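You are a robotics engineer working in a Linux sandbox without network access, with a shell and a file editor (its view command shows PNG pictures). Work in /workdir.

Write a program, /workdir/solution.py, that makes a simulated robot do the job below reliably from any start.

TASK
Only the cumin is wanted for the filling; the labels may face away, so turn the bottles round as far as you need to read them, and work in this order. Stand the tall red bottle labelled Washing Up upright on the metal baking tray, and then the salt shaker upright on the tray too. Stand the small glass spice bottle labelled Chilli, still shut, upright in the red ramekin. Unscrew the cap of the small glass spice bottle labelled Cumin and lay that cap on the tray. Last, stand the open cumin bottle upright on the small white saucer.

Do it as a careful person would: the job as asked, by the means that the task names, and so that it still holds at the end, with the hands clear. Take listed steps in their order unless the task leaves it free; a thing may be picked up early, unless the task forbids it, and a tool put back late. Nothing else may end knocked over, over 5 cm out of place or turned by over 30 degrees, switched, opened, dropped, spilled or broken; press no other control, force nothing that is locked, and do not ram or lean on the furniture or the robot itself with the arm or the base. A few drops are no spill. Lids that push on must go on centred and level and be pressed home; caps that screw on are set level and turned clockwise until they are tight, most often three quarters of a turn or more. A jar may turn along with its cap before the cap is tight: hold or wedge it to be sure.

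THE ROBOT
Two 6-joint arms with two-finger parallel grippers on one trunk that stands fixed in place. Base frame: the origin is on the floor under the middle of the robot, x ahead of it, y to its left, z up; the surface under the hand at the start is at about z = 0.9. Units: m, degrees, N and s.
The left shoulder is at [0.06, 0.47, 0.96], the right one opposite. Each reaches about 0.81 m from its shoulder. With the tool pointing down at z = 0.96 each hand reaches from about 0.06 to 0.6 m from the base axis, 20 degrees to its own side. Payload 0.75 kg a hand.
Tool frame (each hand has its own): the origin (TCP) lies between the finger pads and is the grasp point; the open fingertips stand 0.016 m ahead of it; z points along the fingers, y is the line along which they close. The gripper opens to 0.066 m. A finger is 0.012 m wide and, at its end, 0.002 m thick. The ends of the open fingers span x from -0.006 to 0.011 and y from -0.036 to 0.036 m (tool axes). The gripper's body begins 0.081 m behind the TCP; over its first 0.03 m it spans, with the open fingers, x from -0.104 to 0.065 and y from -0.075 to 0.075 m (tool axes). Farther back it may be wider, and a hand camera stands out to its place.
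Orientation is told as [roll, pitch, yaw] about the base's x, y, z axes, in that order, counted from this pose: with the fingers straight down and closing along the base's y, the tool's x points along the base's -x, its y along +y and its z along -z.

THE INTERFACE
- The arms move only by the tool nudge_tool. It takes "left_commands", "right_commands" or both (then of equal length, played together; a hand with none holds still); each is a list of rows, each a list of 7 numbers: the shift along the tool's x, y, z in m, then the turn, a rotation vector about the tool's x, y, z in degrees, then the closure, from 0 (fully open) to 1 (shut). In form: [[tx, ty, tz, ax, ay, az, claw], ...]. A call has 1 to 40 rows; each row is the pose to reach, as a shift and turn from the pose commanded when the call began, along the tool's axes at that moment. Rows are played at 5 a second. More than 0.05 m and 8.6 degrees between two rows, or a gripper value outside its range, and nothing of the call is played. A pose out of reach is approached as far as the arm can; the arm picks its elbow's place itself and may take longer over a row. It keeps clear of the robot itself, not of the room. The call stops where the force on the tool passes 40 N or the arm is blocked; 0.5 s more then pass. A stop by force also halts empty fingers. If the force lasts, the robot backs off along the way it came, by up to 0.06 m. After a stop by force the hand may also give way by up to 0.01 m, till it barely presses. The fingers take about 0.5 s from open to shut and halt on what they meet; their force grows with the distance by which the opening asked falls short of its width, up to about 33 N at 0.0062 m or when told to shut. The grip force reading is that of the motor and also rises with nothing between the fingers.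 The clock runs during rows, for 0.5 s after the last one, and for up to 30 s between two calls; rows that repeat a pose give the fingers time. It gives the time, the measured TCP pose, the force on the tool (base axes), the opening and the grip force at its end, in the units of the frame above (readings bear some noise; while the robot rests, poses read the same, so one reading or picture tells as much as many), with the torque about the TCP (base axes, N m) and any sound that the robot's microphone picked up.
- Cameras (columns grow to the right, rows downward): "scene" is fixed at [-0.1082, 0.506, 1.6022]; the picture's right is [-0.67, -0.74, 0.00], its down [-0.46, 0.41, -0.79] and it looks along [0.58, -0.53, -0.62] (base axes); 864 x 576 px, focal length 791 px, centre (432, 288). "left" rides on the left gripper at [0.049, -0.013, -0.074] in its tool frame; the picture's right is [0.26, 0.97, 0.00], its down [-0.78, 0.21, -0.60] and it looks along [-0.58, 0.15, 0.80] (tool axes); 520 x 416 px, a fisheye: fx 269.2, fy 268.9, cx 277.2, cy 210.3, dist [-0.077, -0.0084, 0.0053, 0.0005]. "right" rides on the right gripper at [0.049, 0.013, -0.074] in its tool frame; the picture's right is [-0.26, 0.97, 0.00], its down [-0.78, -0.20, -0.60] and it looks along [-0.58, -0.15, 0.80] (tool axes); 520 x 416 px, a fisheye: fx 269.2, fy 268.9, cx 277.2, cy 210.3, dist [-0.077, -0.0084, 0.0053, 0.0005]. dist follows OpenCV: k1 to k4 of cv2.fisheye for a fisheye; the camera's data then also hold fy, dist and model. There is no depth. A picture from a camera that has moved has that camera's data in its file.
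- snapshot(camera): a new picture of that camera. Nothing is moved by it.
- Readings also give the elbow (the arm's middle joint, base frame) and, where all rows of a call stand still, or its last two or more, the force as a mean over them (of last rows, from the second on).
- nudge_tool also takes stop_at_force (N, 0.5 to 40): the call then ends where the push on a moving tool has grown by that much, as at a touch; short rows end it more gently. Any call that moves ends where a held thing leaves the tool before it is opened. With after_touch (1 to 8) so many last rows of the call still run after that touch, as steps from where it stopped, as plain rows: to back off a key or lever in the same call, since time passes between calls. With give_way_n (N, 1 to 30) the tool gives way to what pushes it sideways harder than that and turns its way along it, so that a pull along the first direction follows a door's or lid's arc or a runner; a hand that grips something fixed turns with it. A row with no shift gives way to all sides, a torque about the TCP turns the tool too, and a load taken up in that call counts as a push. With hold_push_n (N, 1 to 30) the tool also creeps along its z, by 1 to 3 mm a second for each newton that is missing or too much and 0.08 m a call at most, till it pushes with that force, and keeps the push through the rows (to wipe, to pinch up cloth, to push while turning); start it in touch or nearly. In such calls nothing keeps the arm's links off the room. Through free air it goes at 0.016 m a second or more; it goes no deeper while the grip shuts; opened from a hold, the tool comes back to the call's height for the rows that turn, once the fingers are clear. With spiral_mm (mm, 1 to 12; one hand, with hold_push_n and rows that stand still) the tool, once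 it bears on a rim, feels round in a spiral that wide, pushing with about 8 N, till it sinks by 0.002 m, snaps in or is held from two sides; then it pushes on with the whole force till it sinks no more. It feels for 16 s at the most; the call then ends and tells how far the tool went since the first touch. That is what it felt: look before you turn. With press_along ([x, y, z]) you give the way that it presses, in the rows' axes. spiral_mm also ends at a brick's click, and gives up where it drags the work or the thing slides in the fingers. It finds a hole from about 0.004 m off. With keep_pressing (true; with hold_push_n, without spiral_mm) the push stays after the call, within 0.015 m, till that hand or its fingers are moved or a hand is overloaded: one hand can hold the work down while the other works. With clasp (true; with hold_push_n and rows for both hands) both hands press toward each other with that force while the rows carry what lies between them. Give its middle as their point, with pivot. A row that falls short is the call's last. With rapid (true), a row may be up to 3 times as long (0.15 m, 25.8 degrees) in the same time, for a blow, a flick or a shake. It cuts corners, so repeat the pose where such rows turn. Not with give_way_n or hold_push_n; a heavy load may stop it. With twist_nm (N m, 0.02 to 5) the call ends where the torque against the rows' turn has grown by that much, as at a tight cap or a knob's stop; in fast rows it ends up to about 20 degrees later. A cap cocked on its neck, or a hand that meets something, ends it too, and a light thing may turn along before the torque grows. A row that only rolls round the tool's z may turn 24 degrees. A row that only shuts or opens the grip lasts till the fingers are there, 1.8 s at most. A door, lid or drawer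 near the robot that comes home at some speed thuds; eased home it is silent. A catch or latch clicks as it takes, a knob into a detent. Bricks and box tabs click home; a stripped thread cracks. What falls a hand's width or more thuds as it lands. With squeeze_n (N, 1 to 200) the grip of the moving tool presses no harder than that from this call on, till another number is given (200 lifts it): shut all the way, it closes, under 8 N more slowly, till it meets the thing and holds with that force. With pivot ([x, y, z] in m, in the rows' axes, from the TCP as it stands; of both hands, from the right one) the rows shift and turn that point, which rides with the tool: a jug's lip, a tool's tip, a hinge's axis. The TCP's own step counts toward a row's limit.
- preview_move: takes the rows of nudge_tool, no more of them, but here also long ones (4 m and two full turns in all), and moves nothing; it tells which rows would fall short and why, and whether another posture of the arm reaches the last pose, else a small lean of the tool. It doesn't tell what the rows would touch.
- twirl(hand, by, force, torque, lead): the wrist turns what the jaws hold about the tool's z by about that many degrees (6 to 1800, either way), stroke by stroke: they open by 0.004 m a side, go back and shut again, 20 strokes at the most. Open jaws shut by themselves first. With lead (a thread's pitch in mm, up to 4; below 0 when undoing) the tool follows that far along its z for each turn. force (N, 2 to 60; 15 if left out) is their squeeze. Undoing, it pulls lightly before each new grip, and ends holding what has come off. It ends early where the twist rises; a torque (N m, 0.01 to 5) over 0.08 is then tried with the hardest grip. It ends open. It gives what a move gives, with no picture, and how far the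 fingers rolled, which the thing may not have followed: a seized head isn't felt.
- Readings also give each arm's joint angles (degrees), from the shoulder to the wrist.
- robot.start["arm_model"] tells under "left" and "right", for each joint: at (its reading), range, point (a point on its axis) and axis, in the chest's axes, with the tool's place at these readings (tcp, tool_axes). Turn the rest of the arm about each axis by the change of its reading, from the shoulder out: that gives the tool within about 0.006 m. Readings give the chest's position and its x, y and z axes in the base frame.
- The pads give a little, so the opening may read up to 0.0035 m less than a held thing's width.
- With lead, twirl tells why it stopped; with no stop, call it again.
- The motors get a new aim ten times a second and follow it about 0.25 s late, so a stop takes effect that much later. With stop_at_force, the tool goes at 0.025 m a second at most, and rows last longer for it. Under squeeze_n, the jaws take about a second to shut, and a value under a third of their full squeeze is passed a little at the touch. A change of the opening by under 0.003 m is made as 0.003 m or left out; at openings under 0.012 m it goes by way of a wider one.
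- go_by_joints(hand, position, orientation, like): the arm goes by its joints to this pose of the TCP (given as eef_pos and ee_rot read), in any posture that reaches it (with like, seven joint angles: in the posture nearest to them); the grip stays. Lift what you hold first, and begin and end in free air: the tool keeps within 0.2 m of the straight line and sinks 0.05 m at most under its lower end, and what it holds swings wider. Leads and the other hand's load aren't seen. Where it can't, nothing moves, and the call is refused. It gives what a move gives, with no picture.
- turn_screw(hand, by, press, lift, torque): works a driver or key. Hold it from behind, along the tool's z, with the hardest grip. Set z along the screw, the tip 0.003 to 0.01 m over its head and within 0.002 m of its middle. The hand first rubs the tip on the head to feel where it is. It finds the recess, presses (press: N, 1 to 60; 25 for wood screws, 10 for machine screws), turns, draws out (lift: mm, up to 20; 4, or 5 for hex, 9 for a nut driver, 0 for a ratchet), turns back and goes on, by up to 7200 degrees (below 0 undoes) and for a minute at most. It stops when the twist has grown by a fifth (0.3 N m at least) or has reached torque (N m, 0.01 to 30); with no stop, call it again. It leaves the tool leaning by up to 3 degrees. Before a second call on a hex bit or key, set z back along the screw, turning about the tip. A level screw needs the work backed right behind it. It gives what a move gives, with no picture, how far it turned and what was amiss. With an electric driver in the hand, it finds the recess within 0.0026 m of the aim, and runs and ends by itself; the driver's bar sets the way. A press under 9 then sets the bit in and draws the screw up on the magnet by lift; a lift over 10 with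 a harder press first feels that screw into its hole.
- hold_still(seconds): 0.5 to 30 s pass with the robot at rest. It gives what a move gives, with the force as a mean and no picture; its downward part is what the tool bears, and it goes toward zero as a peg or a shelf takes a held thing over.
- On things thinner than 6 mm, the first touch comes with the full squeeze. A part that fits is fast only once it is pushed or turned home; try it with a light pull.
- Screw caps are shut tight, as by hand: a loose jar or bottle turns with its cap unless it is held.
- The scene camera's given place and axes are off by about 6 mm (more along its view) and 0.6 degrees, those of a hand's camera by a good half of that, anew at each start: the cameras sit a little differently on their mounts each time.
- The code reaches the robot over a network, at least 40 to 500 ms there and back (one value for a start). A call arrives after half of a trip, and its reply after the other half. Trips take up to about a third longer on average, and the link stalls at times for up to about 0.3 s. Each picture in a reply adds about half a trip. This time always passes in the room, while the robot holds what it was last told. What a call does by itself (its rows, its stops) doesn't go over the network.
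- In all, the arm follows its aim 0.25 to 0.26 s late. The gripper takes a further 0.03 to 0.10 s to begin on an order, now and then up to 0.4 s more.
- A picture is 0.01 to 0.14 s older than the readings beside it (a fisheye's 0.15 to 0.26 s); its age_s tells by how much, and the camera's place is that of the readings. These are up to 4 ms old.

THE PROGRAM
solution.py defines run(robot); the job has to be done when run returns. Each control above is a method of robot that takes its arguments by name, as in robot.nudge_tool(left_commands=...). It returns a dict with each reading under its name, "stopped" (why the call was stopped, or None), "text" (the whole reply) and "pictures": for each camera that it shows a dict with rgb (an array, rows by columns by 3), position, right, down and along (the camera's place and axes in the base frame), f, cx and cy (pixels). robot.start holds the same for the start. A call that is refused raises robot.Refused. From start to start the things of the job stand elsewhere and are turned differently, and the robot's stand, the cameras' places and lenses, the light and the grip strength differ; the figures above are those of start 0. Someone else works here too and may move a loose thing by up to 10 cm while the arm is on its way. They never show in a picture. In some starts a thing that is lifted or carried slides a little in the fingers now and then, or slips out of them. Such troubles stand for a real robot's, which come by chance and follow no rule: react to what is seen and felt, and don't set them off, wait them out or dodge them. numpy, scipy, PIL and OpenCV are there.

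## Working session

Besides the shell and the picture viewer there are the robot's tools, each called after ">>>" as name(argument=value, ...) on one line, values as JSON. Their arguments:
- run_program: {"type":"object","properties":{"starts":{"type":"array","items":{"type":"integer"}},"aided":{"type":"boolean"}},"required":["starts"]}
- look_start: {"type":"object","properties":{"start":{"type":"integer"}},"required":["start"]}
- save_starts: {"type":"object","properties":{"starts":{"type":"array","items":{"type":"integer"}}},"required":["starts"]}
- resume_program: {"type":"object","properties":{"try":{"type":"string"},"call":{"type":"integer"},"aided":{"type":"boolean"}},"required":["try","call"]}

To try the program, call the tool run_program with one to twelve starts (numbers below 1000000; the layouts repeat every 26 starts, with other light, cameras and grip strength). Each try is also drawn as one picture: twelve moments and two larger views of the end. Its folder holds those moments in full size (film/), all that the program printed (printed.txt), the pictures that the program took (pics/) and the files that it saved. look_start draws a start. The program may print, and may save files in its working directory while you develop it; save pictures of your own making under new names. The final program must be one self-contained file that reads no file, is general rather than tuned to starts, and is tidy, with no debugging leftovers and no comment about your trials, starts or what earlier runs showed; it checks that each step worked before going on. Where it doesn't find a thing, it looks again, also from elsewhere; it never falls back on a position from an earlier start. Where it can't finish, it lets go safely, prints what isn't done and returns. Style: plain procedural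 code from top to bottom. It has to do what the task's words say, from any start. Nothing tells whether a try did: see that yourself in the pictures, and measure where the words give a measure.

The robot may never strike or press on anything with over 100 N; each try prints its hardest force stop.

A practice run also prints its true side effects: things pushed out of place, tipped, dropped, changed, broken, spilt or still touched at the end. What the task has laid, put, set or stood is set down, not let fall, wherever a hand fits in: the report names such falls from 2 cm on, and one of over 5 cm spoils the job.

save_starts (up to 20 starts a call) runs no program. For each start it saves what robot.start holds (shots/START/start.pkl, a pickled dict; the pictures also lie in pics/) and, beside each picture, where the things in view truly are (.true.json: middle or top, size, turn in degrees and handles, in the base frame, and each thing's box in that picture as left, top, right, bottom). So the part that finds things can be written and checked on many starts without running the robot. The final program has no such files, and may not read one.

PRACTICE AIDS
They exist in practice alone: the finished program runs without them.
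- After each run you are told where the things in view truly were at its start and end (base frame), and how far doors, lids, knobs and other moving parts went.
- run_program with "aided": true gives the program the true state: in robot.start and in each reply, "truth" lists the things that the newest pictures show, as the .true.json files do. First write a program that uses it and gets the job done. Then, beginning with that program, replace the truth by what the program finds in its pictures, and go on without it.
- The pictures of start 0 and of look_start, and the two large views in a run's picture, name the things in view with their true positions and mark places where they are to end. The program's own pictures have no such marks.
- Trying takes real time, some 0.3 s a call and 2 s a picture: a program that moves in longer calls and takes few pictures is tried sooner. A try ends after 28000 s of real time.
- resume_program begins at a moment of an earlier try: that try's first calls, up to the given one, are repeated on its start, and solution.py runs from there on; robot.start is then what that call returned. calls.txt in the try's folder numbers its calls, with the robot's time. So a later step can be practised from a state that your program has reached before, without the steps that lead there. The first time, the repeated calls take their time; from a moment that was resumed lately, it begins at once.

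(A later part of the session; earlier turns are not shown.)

>>> run_program(starts=[116,118,122,123,125,129,111,117,105,113,126,121])

```text
start 116: the program ran to its end; ended at 621 s after 256 calls; force stops 0; side effects: none; picture: runs/012_start116/film.png
truly, at the start (base frame, m): washing-up liquid middle [0.342, 0.201, 1.012], turned 66.0 degrees; baking tray middle [0.71, 0.18, 0.909], turned -90.0 degrees; salt shaker middle [0.43, 0.16, 0.944], turned 90.0 degrees; spice jar middle [0.368, -0.007, 0.95], turned -51.0 degrees; ramekin middle [0.63, -0.1, 0.923], turned -90.0 degrees; spice jar middle [0.523, 0.165, 0.95], turned 73.0 degrees; saucer middle [0.48, -0.16, 0.91], turned -90.0 degrees; lid middle [0.368, -0.007, 0.994], turned -51.0 degrees; lid middle [0.523, 0.165, 0.994], turned 73.0 degrees
truly, at the end (base frame, m): washing-up liquid middle [0.703, 0.202, 1.016], turned 86.0 degrees; baking tray middle [0.71, 0.18, 0.909], turned -90.0 degrees; salt shaker middle [0.659, 0.061, 0.948], turned 95.0 degrees; spice jar middle [0.63, -0.098, 0.958], turned -74.0 degrees; ramekin middle [0.63, -0.1, 0.923], turned -90.0 degrees; spice jar middle [0.481, -0.158, 0.956], turned 36.0 degrees; saucer middle [0.48, -0.16, 0.91], turned -90.0 degrees; lid middle [0.63, -0.098, 1.002], turned -74.0 degrees
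truly, parts that move: top left chest drawer slides from 0 (shut) to 475 (open) mm: 0 at the start, 0 to 0 on the way, 0 at the end; cooker oven dial turns from 0 (shut) to 260 (open) degrees: 0 at the start, 0 to 0 on the way, 0 at the end; second left chest drawer slides from 0 (shut) to 475 (open) mm: 0 at the start, 0 to 0 on the way, 0 at the end; cooker front right knob turns from 180 (shut) to 0 (open) degrees: 180 at the start, 180 to 180 on the way, 180 at the end; cooker back right knob turns from 180 (shut) to 0 (open) degrees: 180 at the start, 180 to 180 on the way, 180 at the end
not verified salt
['salt', 'chilli'] not done

start 118: the program ran to its end; ended at 594 s after 250 calls; force stops 0; side effects: none; picture: runs/012_start118/film.png
truly, at the start (base frame, m): washing-up liquid middle [0.422, 0.374, 1.012], turned -148.0 degrees; baking tray middle [0.71, 0.23, 0.909], turned -90.0 degrees; salt shaker middle [0.43, 0.21, 0.944], turned 90.0 degrees; spice jar middle [0.335, -0.061, 0.95], turned -43.0 degrees; ramekin middle [0.63, -0.05, 0.923], turned -90.0 degrees; spice jar middle [0.533, 0.202, 0.95], turned -179.0 degrees; saucer middle [0.48, -0.11, 0.91], turned -90.0 degrees; lid middle [0.335, -0.061, 0.994], turned -43.0 degrees; dough scrap middle [0.652, -0.595, 0.904]
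truly, at the end (base frame, m): washing-up liquid middle [0.722, 0.253, 1.016], turned -148.0 degrees; baking tray middle [0.71, 0.23, 0.909], turned -90.0 degrees; salt shaker middle [0.679, 0.112, 0.948], turned 94.0 degrees; spice jar middle [0.632, -0.049, 0.958], turned -63.0 degrees; ramekin middle [0.63, -0.05, 0.923], turned -90.0 degrees; spice jar middle [0.48, -0.111, 0.956], turned 147.0 degrees; saucer middle [0.48, -0.11, 0.91], turned -90.0 degrees; lid middle [0.632, -0.049, 1.002], turned -63.0 degrees
truly, parts that move: cooker oven dial turns from 0 (shut) to 260 (open) degrees: 0 at the start, 0 to 0 on the way, 0 at the end; top left chest drawer slides from 0 (shut) to 475 (open) mm: 0 at the start, 0 to 0 on the way, 0 at the end; second left chest drawer slides from 0 (shut) to 475 (open) mm: 0 at the start, 0 to 0 on the way, 0 at the end; cooker front right knob turns from 180 (shut) to 0 (open) degrees: 180 at the start, 180 to 180 on the way, 180 at the end
not verified salt
['salt', 'chilli'] not done

start 122: the program ran to its end; ended at 672 s after 285 calls; force stops 0; side effects: none; picture: runs/012_start122/film.png
truly, at the start (base frame, m): washing-up liquid middle [0.516, 0.336, 1.012], turned -16.0 degrees; baking tray middle [0.71, 0.18, 0.909], turned -90.0 degrees; salt shaker middle [0.43, 0.16, 0.944], turned 90.0 degrees; spice jar middle [0.411, -0.045, 0.95], turned -79.0 degrees; ramekin middle [0.63, -0.1, 0.923], turned -90.0 degrees; spice jar middle [0.523, 0.144, 0.95], turned -56.0 degrees; saucer middle [0.48, -0.16, 0.91], turned -90.0 degrees; lid middle [0.411, -0.045, 0.994], turned -79.0 degrees; lid middle [0.523, 0.144, 0.994], turned -56.0 degrees
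truly, at the end (base frame, m): washing-up liquid middle [0.722, 0.216, 1.016], turned -19.0 degrees; baking tray middle [0.71, 0.18, 0.909], turned -90.0 degrees; salt shaker middle [0.679, 0.08, 0.948], turned 98.0 degrees; spice jar middle [0.632, -0.1, 0.958], turned -97.0 degrees; ramekin middle [0.63, -0.1, 0.923], turned -90.0 degrees; spice jar middle [0.393, 0.112, 0.95], turned -63.0 degrees; saucer middle [0.48, -0.16, 0.91], turned -90.0 degrees; lid middle [0.632, -0.1, 1.002], turned -97.0 degrees
truly, parts that move: cooker oven dial turns from 0 (shut) to 260 (open) degrees: 0 at the start, 0 to 0 on the way, 0 at the end; cooker front right knob turns from 180 (shut) to 0 (open) degrees: 180 at the start, 180 to 180 on the way, 180 at the end; top left chest drawer slides from 0 (shut) to 475 (open) mm: 0 at the start, 0 to 0 on the way, 0 at the end; second left chest drawer slides from 0 (shut) to 475 (open) mm: 0 at the start, 0 to 0 on the way, 0 at the end
not verified salt
not verified jar
['salt', 'chilli', 'jar'] not done

start 123: the program ran to its end; ended at 522 s after 221 calls; force stops 2, the hardest at 40 N; side effects: salt shaker was let fall 2 cm into its place; picture: runs/012_start123/film.png
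truly, at the start (base frame, m): washing-up liquid middle [0.49, 0.301, 1.012], turned 69.0 degrees; baking tray middle [0.71, 0.18, 0.909], turned -90.0 degrees; salt shaker middle [0.43, 0.16, 0.944], turned 90.0 degrees; spice jar middle [0.499, 0.026, 0.95], turned 43.0 degrees; ramekin middle [0.63, -0.1, 0.923], turned -90.0 degrees; spice jar middle [0.515, 0.112, 0.95], turned 74.0 degrees; saucer middle [0.48, -0.16, 0.91], turned -90.0 degrees; lid middle [0.499, 0.026, 0.994], turned 43.0 degrees; lid middle [0.515, 0.112, 0.994], turned 74.0 degrees
truly, at the end (base frame, m): washing-up liquid middle [0.722, 0.223, 1.016], turned 71.0 degrees; baking tray middle [0.71, 0.18, 0.909], turned -90.0 degrees; salt shaker middle [0.656, 0.101, 0.948], turned 98.0 degrees; spice jar middle [0.631, -0.099, 0.958], turned 28.0 degrees; ramekin middle [0.63, -0.1, 0.923], turned -90.0 degrees; spice jar middle [0.481, -0.158, 0.956], turned 41.0 degrees; saucer middle [0.48, -0.16, 0.91], turned -90.0 degrees; lid middle [0.631, -0.099, 1.002], turned 28.0 degrees
truly, parts that move: cooker oven dial turns from 0 (shut) to 260 (open) degrees: 0 at the start, 0 to 0 on the way, 0 at the end; top left chest drawer slides from 0 (shut) to 475 (open) mm: 0 at the start, 0 to 0 on the way, 0 at the end; cooker front right knob turns from 180 (shut) to 0 (open) degrees: 180 at the start, 180 to 180 on the way, 180 at the end; second left chest drawer slides from 0 (shut) to 475 (open) mm: 0 at the start, 0 to 0 on the way, 0 at the end; cooker back right knob turns from 180 (shut) to 0 (open) degrees: 180 at the start, 180 to 180 on the way, 180 at the end
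['chilli'] not done

start 125: the program ran to its end; ended at 582 s after 246 calls; force stops 0; side effects: none; picture: runs/012_start125/film.png
truly, at the start (base frame, m): washing-up liquid middle [0.433, 0.365, 1.012], turned 131.0 degrees; baking tray middle [0.71, 0.28, 0.909], turned -90.0 degrees; salt shaker middle [0.43, 0.26, 0.944], turned 90.0 degrees; spice jar middle [0.404, 0.098, 0.95], turned 46.0 degrees; ramekin middle [0.63, 0.0, 0.923], turned -90.0 degrees; spice jar middle [0.411, 0.194, 0.95], turned 167.0 degrees; saucer middle [0.48, -0.06, 0.91], turned -90.0 degrees; lid middle [0.411, 0.194, 0.994], turned 167.0 degrees; lid middle [0.404, 0.098, 0.994], turned 46.0 degrees; top left chest drawer middle [0.548, 0.225, 0.78], slid to 0.0 (shut 0.0, open 0.475); dough scrap middle [0.652, -0.545, 0.904]
truly, at the end (base frame, m): washing-up liquid middle [0.743, 0.301, 1.016], turned 131.0 degrees; baking tray middle [0.71, 0.28, 0.909], turned -90.0 degrees; salt shaker middle [0.638, 0.202, 0.948], turned 135.0 degrees; spice jar middle [0.63, 0.002, 0.958], turned 27.0 degrees; ramekin middle [0.63, 0.0, 0.923], turned -90.0 degrees; spice jar middle [0.482, -0.062, 0.956], turned 152.0 degrees; saucer middle [0.48, -0.06, 0.91], turned -90.0 degrees
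truly, parts that move: top left chest drawer slides from 0 (shut) to 475 (open) mm: 0 at the start, 0 to 0 on the way, 0 at the end; cooker oven dial turns from 0 (shut) to 260 (open) degrees: 0 at the start, 0 to 0 on the way, 0 at the end; second left chest drawer slides from 0 (shut) to 475 (open) mm: 0 at the start, 0 to 0 on the way, 0 at the end; cooker front right knob turns from 180 (shut) to 0 (open) degrees: 180 at the start, 180 to 180 on the way, 180 at the end; cooker back right knob turns from 180 (shut) to 0 (open) degrees: 180 at the start, 180 to 180 on the way, 180 at the end
['chilli'] not done

start 129: the program ran to its end; ended at 672 s after 260 calls; force stops 0; side effects: none; picture: runs/012_start129/film.png
truly, at the start (base frame, m): washing-up liquid middle [0.434, 0.28, 1.012], turned -5.0 degrees; baking tray middle [0.71, 0.18, 0.909], turned -90.0 degrees; salt shaker middle [0.43, 0.16, 0.944], turned 90.0 degrees; spice jar middle [0.517, -0.044, 0.95], turned -154.0 degrees; ramekin middle [0.63, -0.1, 0.923], turned -90.0 degrees; spice jar middle [0.494, 0.097, 0.95], turned -59.0 degrees; saucer middle [0.48, -0.16, 0.91], turned -90.0 degrees; lid middle [0.494, 0.097, 0.994], turned -59.0 degrees; lid middle [0.517, -0.044, 0.994], turned -154.0 degrees
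truly, at the end (base frame, m): washing-up liquid middle [0.701, 0.197, 1.016], turned 1.0 degrees; baking tray middle [0.71, 0.18, 0.909], turned -90.0 degrees; salt shaker middle [0.64, 0.08, 0.948], turned 95.0 degrees; spice jar middle [0.634, -0.1, 0.958], turned -165.0 degrees; ramekin middle [0.63, -0.1, 0.923], turned -90.0 degrees; spice jar middle [0.483, -0.16, 0.956], turned -78.0 degrees; saucer middle [0.48, -0.16, 0.91], turned -90.0 degrees; lid middle [0.634, -0.1, 1.002], turned -165.0 degrees
truly, parts that move: top left chest drawer slides from 0 (shut) to 475 (open) mm: 0 at the start, 0 to 0 on the way, 0 at the end; cooker oven dial turns from 0 (shut) to 260 (open) degrees: 0 at the start, 0 to 0 on the way, 0 at the end; second left chest drawer slides from 0 (shut) to 475 (open) mm: 0 at the start, 0 to 0 on the way, 0 at the end; cooker front right knob turns from 180 (shut) to 0 (open) degrees: 180 at the start, 180 to 180 on the way, 180 at the end
['chilli'] not done

start 111: the program ran to its end; ended at 536 s after 231 calls; force stops 0; side effects: none; picture: runs/012_start111/film.png
truly, at the start (base frame, m): washing-up liquid middle [0.439, 0.343, 1.012], turned 119.0 degrees; baking tray middle [0.66, 0.23, 0.909], turned -90.0 degrees; salt shaker middle [0.38, 0.21, 0.944], turned 90.0 degrees; spice jar middle [0.415, 0.047, 0.95], turned -50.0 degrees; ramekin middle [0.58, -0.05, 0.923], turned -90.0 degrees; spice jar middle [0.483, 0.228, 0.95], turned 119.0 degrees; saucer middle [0.43, -0.11, 0.91], turned -90.0 degrees; dough scrap middle [0.602, -0.595, 0.904]; dough round middle [0.624, -0.554, 0.906]; round dough cutter middle [0.652, -0.482, 0.925], turned -83.0 degrees; dough round middle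 [0.634, -0.614, 0.905]
truly, at the end (base frame, m): washing-up liquid middle [0.691, 0.248, 1.016], turned 116.0 degrees; baking tray middle [0.66, 0.23, 0.909], turned -90.0 degrees; salt shaker middle [0.61, 0.133, 0.948], turned 97.0 degrees; spice jar middle [0.581, -0.047, 0.958], turned -67.0 degrees; ramekin middle [0.58, -0.05, 0.923], turned -90.0 degrees; spice jar middle [0.43, -0.11, 0.956], turned 89.0 degrees; saucer middle [0.43, -0.11, 0.91], turned -90.0 degrees; lid middle [0.581, -0.047, 1.002], turned -67.0 degrees
truly, parts that move: cooker oven dial turns from 0 (shut) to 260 (open) degrees: 0 at the start, 0 to 0 on the way, 0 at the end; top left chest drawer slides from 0 (shut) to 475 (open) mm: 0 at the start, 0 to 0 on the way, 0 at the end; cooker front right knob turns from 180 (shut) to 0 (open) degrees: 180 at the start, 180 to 180 on the way, 180 at the end; second left chest drawer slides from 0 (shut) to 475 (open) mm: 0 at the start, 0 to 0 on the way, 0 at the end; cooker back right knob turns from 180 (shut) to 0 (open) degrees: 180 at the start, 180 to 180 on the way, 180 at the end
['chilli'] not done

start 117: the program ran to its end; ended at 548 s after 235 calls; force stops 0; side effects: none; picture: runs/012_start117/film.png
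truly, at the start (base frame, m): washing-up liquid middle [0.346, 0.429, 1.012], turned -134.0 degrees; baking tray middle [0.66, 0.28, 0.909], turned -90.0 degrees; salt shaker middle [0.38, 0.26, 0.944], turned 90.0 degrees; spice jar middle [0.362, 0.14, 0.95], turned -172.0 degrees; ramekin middle [0.58, 0.0, 0.923], turned -90.0 degrees; spice jar middle [0.448, 0.24, 0.95], turned -5.0 degrees; saucer middle [0.43, -0.06, 0.91], turned -90.0 degrees; lid middle [0.448, 0.24, 0.994], turned -5.0 degrees; lid middle [0.362, 0.14, 0.994], turned -172.0 degrees; dough scrap middle [0.602, -0.545, 0.904]; top left chest drawer middle [0.498, 0.225, 0.78], slid to 0.0 (shut 0.0, open 0.475); dough round middle [0.624, -0.504, 0.906]; round dough cutter middle [0.652, -0.432, 0.925], turned -83.0 degrees; dough round middle [0.634, -0.564, 0.905]
truly, at the end (base frame, m): washing-up liquid middle [0.69, 0.302, 1.016], turned -141.0 degrees; baking tray middle [0.66, 0.28, 0.909], turned -90.0 degrees; salt shaker middle [0.612, 0.202, 0.948], turned 98.0 degrees; spice jar middle [0.581, 0.001, 0.958], turned -166.0 degrees; ramekin middle [0.58, 0.0, 0.923], turned -90.0 degrees; spice jar middle [0.429, -0.06, 0.956], turned -31.0 degrees; saucer middle [0.43, -0.06, 0.91], turned -90.0 degrees; lid middle [0.581, 0.001, 1.002], turned -166.0 degrees
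truly, parts that move: top left chest drawer slides from 0 (shut) to 475 (open) mm: 0 at the start, 0 to 0 on the way, 0 at the end; cooker oven dial turns from 0 (shut) to 260 (open) degrees: 0 at the start, 0 to 0 on the way, 0 at the end; second left chest drawer slides from 0 (shut) to 475 (open) mm: 0 at the start, 0 to 0 on the way, 0 at the end; cooker front right knob turns from 180 (shut) to 0 (open) degrees: 180 at the start, 180 to 180 on the way, 180 at the end; cooker back right knob turns from 180 (shut) to 0 (open) degrees: 180 at the start, 180 to 180 on the way, 180 at the end
['chilli'] not done

start 105: the program ran to its end; ended at 485 s after 203 calls; force stops 0; side effects: none; picture: runs/012_start105/film.png
truly, at the start (base frame, m): washing-up liquid middle [0.44, 0.339, 1.012], turned -53.0 degrees; baking tray middle [0.66, 0.23, 0.909], turned -90.0 degrees; salt shaker middle [0.38, 0.21, 0.944], turned 90.0 degrees; spice jar middle [0.351, 0.145, 0.95], turned 93.0 degrees; ramekin middle [0.58, -0.05, 0.923], turned -90.0 degrees; spice jar middle [0.471, 0.181, 0.95], turned 41.0 degrees; saucer middle [0.43, -0.11, 0.91], turned -90.0 degrees; dough scrap middle [0.602, -0.595, 0.904]; dough round middle [0.624, -0.554, 0.906]; round dough cutter middle [0.652, -0.482, 0.925], turned -83.0 degrees; dough round middle [0.634, -0.614, 0.905]
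truly, at the end (base frame, m): washing-up liquid middle [0.663, 0.305, 1.016], turned 133.0 degrees; baking tray middle [0.661, 0.23, 0.909], turned -90.0 degrees; salt shaker middle [0.632, 0.152, 0.948], turned 140.0 degrees; spice jar middle [0.585, -0.049, 0.958], turned 67.0 degrees; ramekin middle [0.58, -0.05, 0.923], turned -90.0 degrees; spice jar middle [0.431, -0.109, 0.956], turned 18.0 degrees; saucer middle [0.43, -0.11, 0.91], turned -90.0 degrees; lid middle [0.585, -0.049, 1.002], turned 67.0 degrees; lid middle [0.576, 0.371, 0.913], turned 87.0 degrees
truly, parts that move: cooker oven dial turns from 0 (shut) to 260 (open) degrees: 0 at the start, 0 to 0 on the way, 0 at the end; top left chest drawer slides from 0 (shut) to 475 (open) mm: 0 at the start, 0 to 0 on the way, 0 at the end; cooker front right knob turns from 180 (shut) to 0 (open) degrees: 180 at the start, 180 to 180 on the way, 180 at the end; second left chest drawer slides from 0 (shut) to 475 (open) mm: 0 at the start, 0 to 0 on the way, 0 at the end; cooker back right knob turns from 180 (shut) to 0 (open) degrees: 180 at the start, 180 to 180 on the way, 180 at the end
['chilli'] not done

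start 113: the program ran to its end; ended at 496 s after 214 calls; force stops 0; side effects: none; picture: runs/012_start113/film.png
truly, at the start (base frame, m): washing-up liquid middle [0.353, 0.325, 1.012], turned 82.0 degrees; baking tray middle [0.66, 0.23, 0.909], turned -90.0 degrees; salt shaker middle [0.38, 0.21, 0.944], turned 90.0 degrees; spice jar middle [0.404, 0.067, 0.95], turned 23.0 degrees; ramekin middle [0.58, -0.05, 0.923], turned -90.0 degrees; spice jar middle [0.467, 0.182, 0.95], turned -27.0 degrees; saucer middle [0.43, -0.11, 0.91], turned -90.0 degrees; lid middle [0.467, 0.182, 0.994], turned -27.0 degrees; lid middle [0.404, 0.067, 0.994], turned 23.0 degrees; dough scrap middle [0.602, -0.595, 0.904]; top left chest drawer middle [0.498, 0.175, 0.78], slid to 0.0 (shut 0.0, open 0.475); dough round middle [0.624, -0.554, 0.906]; round dough cutter middle [0.652, -0.482, 0.925], turned -83.0 degrees; dough round middle [0.634, -0.614, 0.905]
truly, at the end (base frame, m): washing-up liquid middle [0.688, 0.248, 1.016], turned 89.0 degrees; baking tray middle [0.66, 0.23, 0.909], turned -90.0 degrees; salt shaker middle [0.61, 0.112, 0.948], turned 96.0 degrees; spice jar middle [0.58, -0.048, 0.958], turned 5.0 degrees; ramekin middle [0.58, -0.05, 0.923], turned -90.0 degrees; spice jar middle [0.431, -0.112, 0.956], turned -46.0 degrees; saucer middle [0.43, -0.11, 0.91], turned -90.0 degrees; lid middle [0.58, -0.048, 1.002], turned 5.0 degrees
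truly, parts that move: top left chest drawer slides from 0 (shut) to 475 (open) mm: 0 at the start, 0 to 0 on the way, 0 at the end; cooker oven dial turns from 0 (shut) to 260 (open) degrees: 0 at the start, 0 to 0 on the way, 0 at the end; second left chest drawer slides from 0 (shut) to 475 (open) mm: 0 at the start, 0 to 0 on the way, 0 at the end; cooker front right knob turns from 180 (shut) to 0 (open) degrees: 180 at the start, 180 to 180 on the way, 180 at the end; cooker back right knob turns from 180 (shut) to 0 (open) degrees: 180 at the start, 180 to 180 on the way, 180 at the end
['chilli'] not done

start 126: the program ran to its end; ended at 626 s after 226 calls; force stops 0; side effects: salt shaker tipped; picture: runs/012_start126/film.png
truly, at the start (base frame, m): washing-up liquid middle [0.338, 0.307, 1.012], turned -67.0 degrees; baking tray middle [0.66, 0.23, 0.909], turned -90.0 degrees; salt shaker middle [0.38, 0.21, 0.944], turned 90.0 degrees; spice jar middle [0.3, 0.069, 0.95], turned -68.0 degrees; ramekin middle [0.58, -0.05, 0.923], turned -90.0 degrees; spice jar middle [0.471, 0.022, 0.95], turned -81.0 degrees; saucer middle [0.43, -0.11, 0.91], turned -90.0 degrees; lid middle [0.3, 0.069, 0.994], turned -68.0 degrees; lid middle [0.471, 0.022, 0.994], turned -81.0 degrees; top left chest drawer middle [0.498, 0.175, 0.78], slid to 0.0 (shut 0.0, open 0.475)
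truly, at the end (base frame, m): washing-up liquid middle [0.688, 0.246, 1.016], turned -66.0 degrees; baking tray middle [0.664, 0.23, 0.909], turned -90.0 degrees; salt shaker middle [0.618, 0.137, 0.923], turned 57.0 degrees; spice jar middle [0.58, -0.048, 0.958], turned -95.0 degrees; ramekin middle [0.58, -0.05, 0.923], turned -90.0 degrees; spice jar middle [0.431, -0.108, 0.956], turned -92.0 degrees; saucer middle [0.43, -0.11, 0.91], turned -90.0 degrees; lid middle [0.58, -0.048, 1.002], turned -95.0 degrees
truly, parts that move: top left chest drawer slides from 0 (shut) to 475 (open) mm: 0 at the start, 0 to 0 on the way, 0 at the end; cooker oven dial turns from 0 (shut) to 260 (open) degrees: 0 at the start, 0 to 0 on the way, 0 at the end; second left chest drawer slides from 0 (shut) to 475 (open) mm: 0 at the start, 0 to 0 on the way, 0 at the end; cooker front right knob turns from 180 (shut) to 0 (open) degrees: 180 at the start, 180 to 180 on the way, 180 at the end
['chilli'] not done

start 121: the program ran to its end; ended at 548 s after 223 calls; force stops 0; side effects: none; picture: runs/012_start121/film.png
truly, at the start (base frame, m): washing-up liquid middle [0.338, 0.43, 1.012], turned -82.0 degrees; baking tray middle [0.66, 0.28, 0.909], turned -90.0 degrees; salt shaker middle [0.38, 0.26, 0.944], turned 90.0 degrees; spice jar middle [0.407, 0.084, 0.95], turned 56.0 degrees; ramekin middle [0.58, 0.0, 0.923], turned -90.0 degrees; spice jar middle [0.345, 0.196, 0.95], turned -41.0 degrees; saucer middle [0.43, -0.06, 0.91], turned -90.0 degrees; lid middle [0.345, 0.196, 0.994], turned -41.0 degrees; lid middle [0.407, 0.084, 0.994], turned 56.0 degrees; dough scrap middle [0.602, -0.545, 0.904]; top left chest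 drawer middle [0.498, 0.225, 0.78], slid to 0.0 (shut 0.0, open 0.475); dough round middle [0.624, -0.504, 0.906]; round dough cutter middle [0.652, -0.432, 0.925], turned -83.0 degrees; dough round middle [0.634, -0.564, 0.905]
truly, at the end (base frame, m): washing-up liquid middle [0.691, 0.297, 1.016], turned -90.0 degrees; baking tray middle [0.66, 0.28, 0.909], turned -90.0 degrees; salt shaker middle [0.591, 0.204, 0.948], turned 136.0 degrees; spice jar middle [0.582, 0.0, 0.958], turned 40.0 degrees; ramekin middle [0.58, 0.0, 0.923], turned -90.0 degrees; spice jar middle [0.429, -0.056, 0.956], turned -53.0 degrees; saucer middle [0.43, -0.06, 0.91], turned -90.0 degrees; lid middle [0.582, 0.0, 1.002], turned 40.0 degrees
truly, parts that move: top left chest drawer slides from 0 (shut) to 475 (open) mm: 0 at the start, 0 to 0 on the way, 0 at the end; cooker oven dial turns from 0 (shut) to 260 (open) degrees: 0 at the start, 0 to 0 on the way, 0 at the end; second left chest drawer slides from 0 (shut) to 475 (open) mm: 0 at the start, 0 to 0 on the way, 0 at the end; cooker front right knob turns from 180 (shut) to 0 (open) degrees: 180 at the start, 180 to 180 on the way, 180 at the end; cooker back right knob turns from 180 (shut) to 0 (open) degrees: 180 at the start, 180 to 180 on the way, 180 at the end
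['chilli'] not done
```

```bash
cd /workdir && cat > tmp/sm.py <<'E'
import sys,glob,re
for d in sorted(glob.glob('/workdir/runs/%s*'%sys.argv[1])):
    out=[];last=None;w=None
    for l in open(d+'/log.txt'):
        t,k,*r=l.split()
        if k=='down': last=re.search(r'\[(.*?)\]',l).group(1).split()[2];continue
        if last is not None and k!='CUT': out.append('v'+last);last=None
        if k=='PLAN': out.append('\n   %s %s>%s %s'%(t,r[0],r[1][:3],r[3][0]))
        elif k=='closed': w=r[2];out.append('w%.1f'%(float(w)*1e3))
        elif k in('lifted','carried'):
            if r[0]!=w: out.append('%s%.1f'%(k[0],float(r[0])*1e3))
            w=r[0]
        elif k=='CUT': out.append('CUT@%s %s'%(t,' '.join(r)[:70]))
        elif k=='pull': out.append('p'+r[1])
        elif k=='holding': out.append('\n   %s HOLD%.1f'%(t,float(r[0])*1e3))
        elif k=='SURVEY':
            if int(r[0])>2: out.append('S'+''.join(r).replace('missing','').replace('[]',''))
        elif k=='travel':
            if float(r[-1])<0: out.append('T'+r[-1])
        elif k in('NOT','NO','calibration') or k.isupper(): out.append(' '.join([k]+r)[:90]+'@'+t)
    s=' '.join(out)
    print(d.split('_')[-1],s if len(sys.argv)>2 else s.replace('\n   ','| '))
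E
python tmp/sm.py 012
```

```text
start105 S5 | 59 bottle>tra l w29.3 l16.6 v31.7 S3 | 117 salt>tra l w36.3 v-3.2 | 173 chilli>ram r w37.2 v-2.6 S4 | 265 HOLD41.0 p0.0 p10.4 l37.4 v-1.4 S3 | 427 jar>sau l w41.0 v-3.1
start111 S5 | 58 bottle>tra l w28.8 v2.2 | 106 salt>tra l w36.3 v-2.3 S4 | 178 chilli>ram r w37.1 v-2.3 S5 | 257 cumin>cou l w42.3 v-0.5 S3 | 335 HOLD39.8 p0.8 p8.0 l37.9 v-4.1 | 481 jar>sau l w41.9 v-0.2
start113 S5 | 57 bottle>tra l w29.0 v1.4 S3 | 128 salt>tra l w36.4 v-2.7 | 184 chilli>ram r w37.4 v-1.6 S5 | 278 HOLD40.3 p0.5 p8.9 l38.1 v-4.7 S4 | 437 jar>sau l w40.9 v-1.8
start116 S5 | 62 bottle>tra l w29.0 c27.1 v4.1 | 125 salt>tra l w36.3 v-1.7 S8['salt'] LOST@227 | 227 chilli>ram r w37.3 v-0.2 S6 | 315 cumin>cou l w40.9 v-1.2 S3 | 396 HOLD39.6 p-0.2 p10.5 l37.3 v-5. | 550 jar>sau r w40.9 v-1.6 S3
start117 S5 | 57 bottle>tra l w29.1 v0.8 | 107 salt>tra l w36.9 v-2.2 S3 | 176 chilli>ram l w37.2 v-0.7 S5 | 250 cumin>cou l w41.5 v0.3 S3 | 329 HOLD40.0 p0.9 p12.2 l37.5 v-4. S3 | 487 jar>sau l w41.2 v0.1
start118 S5 | 60 bottle>tra l w27.9 v1.2 | 113 salt>tra l w36.0 l35.4 v3. S8['salt'] LOST@213 | 213 chilli>ram r w37.1 v-2.2 S5 | 294 cumin>cou l w42.2 l41.1 v20.8 S3 | 371 HOLD40.5 p0.3 p9.4 l37.1 v2.1 | 525 jar>sau l w41.8 c41.1 v-1.4 S3
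start121 S8['bottle'] | 84 bottle>tra l w29.5 v1.4 S3 | 166 salt>tra l w36.5 v-1.6 | 226 chilli>ram r w37.0 v-0.3 S5 | 328 HOLD40.9 p-0.5 p7.6 l38.0 v-3.8 | 480 jar>sau l w40.3 v-0.7 S3
start122 S5 | 65 bottle>tra l w27.3 v-0.5 | 126 salt>tra l w35.9 v0. S8['salt'] LOST@230 | 230 chilli>ram r w37.0 v-2. S6 | 315 cumin>cou l w41.0 v-0.5 S3 | 398 HOLD40.0 p-0.0 p10.1 l37.3 v0.6 S6 | 575 jar>sau r NOT SEEN jar@582 S5 | 614 jar>sau r NOT SEEN jar@620 S8['jar'] LOST@672
start123 S5 | 60 bottle>tra l w28.9 l28.6 v1.5 | 111 salt>tra l w36.2 CUT@138 left stopped in row 27 (left hand): the force on the tool passed its l CUT@141 left stopped in row 4 (left hand): the force on the tool passed its li v29.6 | 156 chilli>ram r w37.0 v-1.1 S6 | 236 cumin>cou l w41.3 c41.0 v-0.1 S3 | 316 HOLD39.2 p-0.7 p6.8 l37.3 v1.9 S3 | 466 jar>sau r w40.8 v0.
start125 S5 | 58 bottle>tra l w28.1 c27.0 v4.5 S3 | 128 salt>tra l w36.7 v-1.9 | 188 chilli>ram r w40.8 v-3.2 S5 | 290 HOLD41.0 p0.6 p10.4 l37.3 v1.1 S4 | 456 jar>sau l w42.1 CUT@476 left stopped in row 9 (left hand): the held thing left the tool; the c v33.8 S4 | 513 jar>sau l w41.8 v-0.4 S3
start126 S5 | 71 bottle>tra l w28.8 l16.5 v28.1 S3 | 139 salt>tra l w36.7 l35.0 c32.3 CUT@182 left None ["left hand out of reach, approached as far as the arm can:  v22.5 S3 | 206 chilli>ram r w37.2 v0.6 S5 | 297 cumin>cou l w42.2 c41.4 v-0.3 S3 | 392 HOLD40.3 p0.9 p8.7 l37.4 v2.1 | 558 jar>sau l w40.7 v-0.6
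start129 S5 | 68 bottle>tra l w27.4 v2. | 138 salt>tra l w36.6 v-0.9 S4 | 234 chilli>ram r w37.7 v-0.4 S6 | 331 cumin>cou l w41.1 v-0.9 S3 | 418 HOLD40.0 p0.2 p11.1 l37.4 v-1.7 S3 | 589 jar>sau r w41.4 v-2. S4
```

```bash
cd /workdir && for s in 126:salt 123:salt 118:cumin 105:bottle; do echo == $s; sed -n "/PLAN ${s#*:}/,/SURVEY/p" runs/012_start${s%:*}/log.txt | grep -v -E "travel|settled" | cut -c1-230; done
```

```text
== 126:salt
139 PLAN salt tray 0.0 left [0.38, 0.213, 0.955, 45.0, 0.0, 0.0]
145 look#11 l cum 0.67/0.4 s1 | sau 0.43/0.3 s1 | ram 0.85/0.6 s3 | chi 0.78/0.9 s4 | tra 0.58/0.7 s4 | sal 0.95/1.0 s1
159 closed left salt 0.0367 24.7
159 way [[0.379, 0.213, 0.954, 45.0, 0.0, 0.0], [0.379, 0.213, 0.993, 45.0, 0.0, 0.0], [0.484, 0.184, 0.993, 45.0, 0.0, 0.0], [0.59, 0.155, 0.993, 45.0, 0.0, 0.0], [0.59, 0.155, 0.993, 45.0, 0.0, 0.0]]
163 lifted 0.035
168 carried 0.0323
170 look#12 l bot 0.00/0.2 | ram 0.90/1.0 s7 | tra 0.25/0.2
172 look#13 r cum 1.00/1.0 s0 | sau 1.00/1.0 s0 | bot 0.46/0.3 s0 | ram 1.00/1.0 s0 | chi 0.99/0.8 s0 | tra 0.87/0.6 s0
178   down [ 1.9 -0.8 22.3] [7.6, -4.8, 7.6] 0.0323
180   down [ 0.5  0.8 22.5] [4.7, -2.6, 8.1] 0.0323
182 CUT left None ["left hand out of reach, approached as far as the arm can: row 1 (row 1: the arm can't take that pose from this posture; short by 0.0 m and 3.0 degrees)"]
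193 look#14 l cum 0.99/0.6 s0 | sau 1.00/0.7 s1 | bot 0.68/0.5 s1 | ram 0.94/0.6 s0 | chi 0.99/0.9 s0 | tra 0.99/0.9 s4 | sal 0.75/0.9 s2
196 look#15 r cum 1.00/1.0 s0 | sau 1.00/1.0 s0 | bot 0.90/1.0 s1 | ram 1.00/1.0 s0 | chi 0.99/0.8 s0 | tra 0.80/0.7 s0 | sal 0.33/0.5
202 look#16 l cum 1.00/0.6 s1 | sau 1.00/0.8 s0 | bot 0.90/1.0 s1 | chi 0.99/0.9 s0 | tra 1.00/0.7 s1 | sal 0.55/0.5 s4
206 SURVEY 3 missing []
== 123:salt
111 PLAN salt tray 1.43 left [0.428, 0.168, 0.955, 45.0, 0.0, 0.0]
117 look#10 l cum 0.74/1.0 s2 | sau 0.76/0.6 s0 | ram 0.47/0.3 s2 | chi 0.09/0.3 | tra 0.66/0.6 s6 | sal 0.86/0.6 s0
129 closed left salt 0.0362 32.9
129 way [[0.429, 0.168, 0.957, 45.0, 0.0, 0.0], [0.429, 0.168, 1.021, 45.0, 0.0, 0.0], [0.562, 0.217, 1.021, 45.0, 0.0, 0.0], [0.656, 0.111, 1.021, 45.0, 0.0, 0.0], [0.656, 0.111, 0.996, 45.0, 0.0, 0.0]]
132 lifted 0.0362
138 CUT left stopped in row 27 (left hand): the force on the tool passed its limit at 40 N (the readings are from after the stop); the commanded pose is now the measured one []
140   down [ 1.1 -0.  29.6] [8.2, -3.9, 3.6] 0.0362
141 CUT left stopped in row 4 (left hand): the force on the tool passed its limit at 40 N (the readings are from after the stop); the commanded pose is now the measured one []
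154 look#11 l cum 1.00/1.0 s0 | sau 1.00/0.6 s0 | bot 0.75/0.5 s1 | ram 0.95/0.7 s0 | chi 1.00/0.6 s0 | tra 0.99/0.8 s1 | sal 0.93/0.9 s1
156 look#12 r cum 1.00/1.0 s0 | sau 1.00/1.0 s0 | bot 0.93/1.0 s1 | ram 0.98/1.0 s0 | chi 0.99/0.9 s0 | tra 0.78/0.6 s1 | sal 0.52/0.7 s7
156 SURVEY 2 missing []
== 118:cumin
294 PLAN cumin counter 0.0 left [0.528, 0.198, 0.962, 30.0, 0.0, 0.0]
300 look#29 l cum 0.94/1.0 s0 | sau 0.78/0.7 s1 | bot 0.81/0.5 s6 | ram 0.54/0.4 s2 | tra 0.72/0.6 s20 | sal 0.32/0.5
315 closed left cumin 0.0422 32.9
315 way [[0.53, 0.198, 0.961, 30.0, 0.0, 0.0], [0.53, 0.198, 0.996, 30.0, 0.0, 0.0], [0.46, 0.159, 0.996, 30.0, 0.0, 0.0], [0.39, 0.12, 0.996, 30.0, 0.0, 0.0], [0.39, 0.12, 0.996, 30.0, 0.0, 0.0]]
318 lifted 0.0411
323 carried 0.0411
327   down [-0.4 -0.7 20.4] [-2.2, -0.8, 10.2] 0.0405
329   down [ 0.3 -1.2 20.8] [-8.3, 7.3, 4.8] 0.0405
341 look#30 l cum 1.00/1.0 s0 | sau 1.00/0.6 s2 | bot 0.74/0.5 s0 | ram 0.60/0.4 s0 | chi 0.26/0.8 G0.30/0.9(0.85,-0.09) | tra 0.97/0.8 s1 | sal 0.75/0.9 s5
343 look#31 r sau 0.99/1.0 s0 | bot 0.94/1.0 s0 | ram 0.81/0.6 s0 | chi 1.00/0.7 s0 | tra 0.82/0.7 s0 | sal 0.03/0.9 G0.50/0.9(0.67,0.10)
348 look#32 l cum 1.00/1.0 s0 | sau 1.00/0.9 s0 | bot 0.90/1.0 s1 | tra 0.99/0.6 s1 | sal 0.02/0.1
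351 SURVEY 3 missing []
== 105:bottle
59 PLAN bottle tray 0.16 left [0.442, 0.34, 1.1, 30.0, 0.0, 0.0]
64 look#5 l cum 0.97/1.0 s3 | sau 0.61/0.4 s0 | bot 0.85/1.0 s2 | ram 0.98/1.0 s1 | tra 0.93/0.6 s0 | sal 0.00/0.1
74 closed left bottle 0.0293 32.6
74 way [[0.441, 0.341, 1.1, 30.0, 0.0, 0.0], [0.441, 0.341, 1.139, 30.0, 0.0, 0.0], [0.565, 0.297, 1.139, 30.0, 0.0, 0.0], [0.69, 0.253, 1.139, 30.0, 0.0, 0.0], [0.69, 0.253, 1.139, 30.0, 0.0, 0.0]]
77 lifted 0.0166
84 carried 0.0166
85 look#6 l 
87 look#7 r sau 1.00/1.0 s1 | ram 1.00/1.0 s0 | chi 0.10/0.1 | tra 0.85/0.6 s0
92   down [ 2.1  0.9 31.3] [-23.2, 8.4, -7.8] 0.0166
94   down [ 0.7  0.2 31.7] [27.4, -8.2, 11.2] 0.0166
106 look#8 l cum 0.99/1.0 s0 | sau 0.98/0.6 s0 | bot 0.00/0.5 | ram 0.98/0.7 s0 | chi 1.00/0.9 s0 | tra 0.99/0.8 s0 | sal 0.70/1.0 s1
107 look#9 r sau 0.99/1.0 s0 | bot -0.01/1.0 G0.96/1.0(0.66,0.30) | ram 1.00/1.0 s0 | chi 0.16/0.1 | tra 0.93/0.6 s0
113 look#10 l cum 0.87/0.5 s0 | sau 0.95/1.0 s0 | bot 0.70/1.0 s2 | ram 0.21/0.2 | chi 1.00/0.9 s1 | tra 0.99/0.6 s0 | sal 0.92/1.0 s0
117 SURVEY 3 missing []
```

View /workdir/runs/012_start126/film.png

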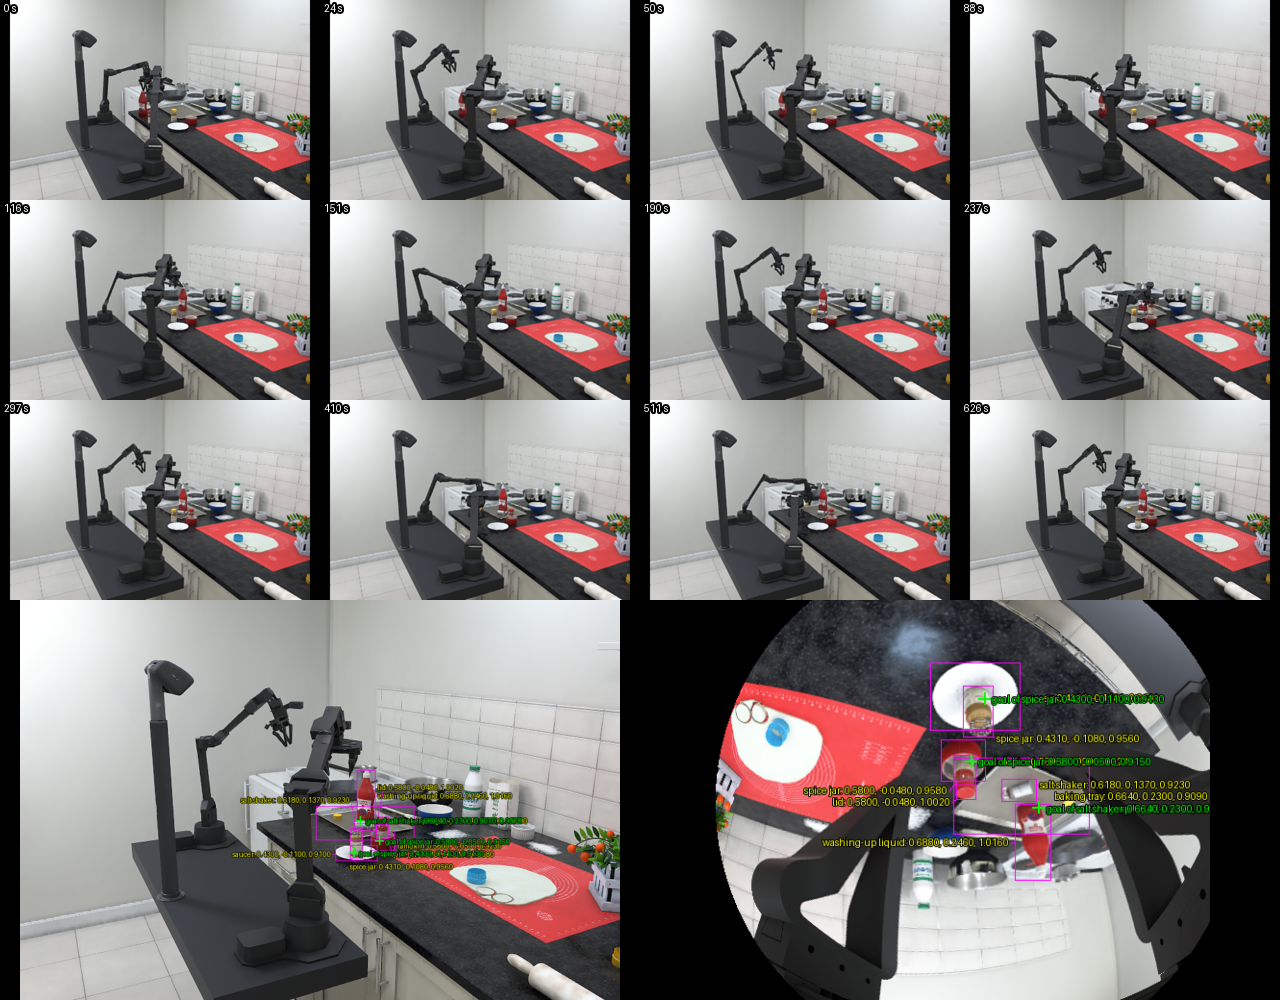

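```bash
cd /workdir && grep -E "look#" runs/012_start122/log.txt | tail -19 | cut -c1-200 | sed -n '1,9p'; grep -n "look#" runs/012_start126/log.txt | sed -n '6,8p' | cut -c1-80;  sed -n "/PLAN salt/,/SURVEY/p" runs/012_start118/log.txt | grep look# | cut -c1-220; python tmp/rec.py raw 012_start126 6 7 12 13 012_start105 6 012_start118 11 012_start122 42 43 44
```

```text
552 look#39 l cap 1.00/1.0 s0 | jar 0.63/1.0 s25 G0.64/1.0(0.40,0.10) | sau 0.97/0.8 s0 | bot 0.89/1.0 s0 | tra 0.98/0.6 s0 | sal 0.03/0.4
558 look#40 l cap 1.00/1.0 s0 | jar 0.35/1.0 G0.69/1.0(0.40,0.11) | sau 0.99/1.0 s1 | bot 0.87/1.0 s0 | ram 0.90/0.6 s0 | chi 0.31/0.8 G0.50/0.7(0.85,-0.15) | tra 0.98/0.7 s0 | sal 0.69/0.7 s8
566 look#41 r cap 0.96/1.0 s1 | jar 0.36/1.0 G0.63/1.0(0.39,0.12) | sau 0.99/1.0 s1 | bot 0.93/1.0 s0 | ram 0.89/0.6 s0 | chi 1.00/0.7 s0 | tra 0.80/0.7 s0 | sal 0.20/0.4
571 look#42 r cap 0.36/0.3 s0 | jar 0.61/1.0 s3 | sau 1.00/0.6 s1 | bot 0.93/1.0 s0 | ram 0.99/0.6 s0 | chi 1.00/0.7 s0 | tra 0.93/0.6 s1 | sal 0.12/0.7 G0.64/0.9(0.67,0.09)
582 look#43 r cap 0.96/1.0 s1 | jar 0.54/1.0 | ram 0.14/0.1 | tra 0.71/0.8 s1 | sal 0.42/0.8
588 look#44 l cap 0.99/1.0 s0 | jar 0.62/1.0 s129 G0.67/1.0(0.40,0.11) | sau 0.80/0.5 s0 | bot 0.66/0.5 s0 | ram 0.67/0.5 s0 | chi 0.21/0.7 G0.33/0.9(0.77,-0.30) | tra 1.00/0.9 s0 | sal 0.53/0.9 G0.77
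590 look#45 r cap 0.99/1.0 s0 | jar 0.31/0.3 | sau 1.00/1.0 s0 | bot 0.89/1.0 s0 | ram 0.87/0.6 s0 | chi 1.00/0.7 s0 | tra 0.82/0.7 s1 | sal 0.27/0.9 G0.47/0.5(0.72,-0.03)
596 look#46 l cap 0.99/1.0 s0 | jar 0.61/1.0 s32 G0.60/1.0(0.39,0.12) | sau 1.00/0.9 s0 | bot 0.88/1.0 s0 | tra 0.99/0.6 s0 | sal 0.06/0.3
601 look#47 l cap 0.99/1.0 s0 | jar 0.66/1.0 G0.65/1.0(0.39,0.12) | sau 1.00/1.0 s0 | bot 0.88/1.0 s0 | ram 0.76/0.6 s0 | chi 0.31/0.8 G0.49/0.7(0.84,-0.16) | tra 1.00/0.7 s1 | sal 0.68/0.9 s10
18:77 look#5 l cum 1.00/0.6 s1 | sau 0.87/0.8 s0 | bot 0.77/1.0 s3 | ram 0.25/0.
27:102 look#6 l tra 0.10/0.1
28:104 look#7 r cum 1.00/1.0 s1 | sau 1.00/1.0 s0 | ram 1.00/1.0 s0 | chi 0.99/0
119 look#10 l cum 0.98/1.0 s1 | sau 0.80/0.6 s0 | bot 0.27/0.2 | ram 0.81/0.5 s1 | chi 0.26/0.3 | tra 0.55/0.6 s4 | sal 0.91/0.8 s1
143 look#11 l bot 0.08/0.1 | ram 0.90/0.6 s9 | tra 0.33/0.2
144 look#12 r cum 0.98/0.6 s0 | sau 1.00/1.0 s0 | bot 0.01/0.1 | ram 0.99/1.0 s0 | chi 0.99/0.9 s0 | tra 0.73/0.4 s1
170 look#13 l cum 1.00/1.0 s0 | sau 0.97/0.6 s0 | bot 0.68/0.5 s0 | ram 0.99/0.8 s0 | chi 0.97/0.9 s0 | tra 0.99/0.8 s1 | sal 0.51/0.9 G0.62/0.9(0.65,0.12)
172 look#14 r cum 1.00/0.6 s0 | sau 1.00/1.0 s0 | bot 0.89/1.0 s1 | ram 0.99/1.0 s0 | chi 0.99/0.9 s0 | tra 0.81/0.7 s1 | sal 0.05/0.5 G0.51/0.9(0.67,0.10)
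177 look#15 l cum 0.08/0.1 | sau 0.99/0.8 s0 | bot 0.89/1.0 s2 | chi 0.97/0.9 s0 | tra 0.96/0.6 s1 | sal 0.09/0.1
182 look#16 l cum 1.00/1.0 s1 | sau 1.00/0.9 s0 | bot 0.87/1.0 s2 | ram 0.96/0.9 s0 | chi 1.00/0.9 s0 | tra 1.00/0.6 s0 | sal 0.67/0.9 s20
190 look#17 r cum 1.00/1.0 s0 | sau 0.97/1.0 s1 | bot 0.88/1.0 s1 | ram 0.99/1.0 s0 | chi 0.98/0.9 s0 | tra 0.75/0.7 s0 | sal 0.24/0.3
195 look#18 r cum 0.00/0.2 | sau 0.99/0.6 s1 | bot 0.91/1.0 s0 | ram 1.00/1.0 s0 | tra 0.92/0.6 s1 | sal 0.08/0.8 G0.54/0.3(0.58,0.19)
204 look#19 l cum 0.90/1.0 s0 | sau 0.99/1.0 s0 | bot 0.88/1.0 s0 | ram 0.99/1.0 s0 | tra 1.00/0.9 s1 | sal 0.68/0.9 s15
209 look#20 l cum 1.00/1.0 s1 | sau 0.40/0.2 s0 | bot 0.22/0.1 | ram 0.99/1.0 s0 | tra 1.00/0.7 s0 | sal 0.66/0.9 s31 G0.66/0.9(0.65,0.13)
```

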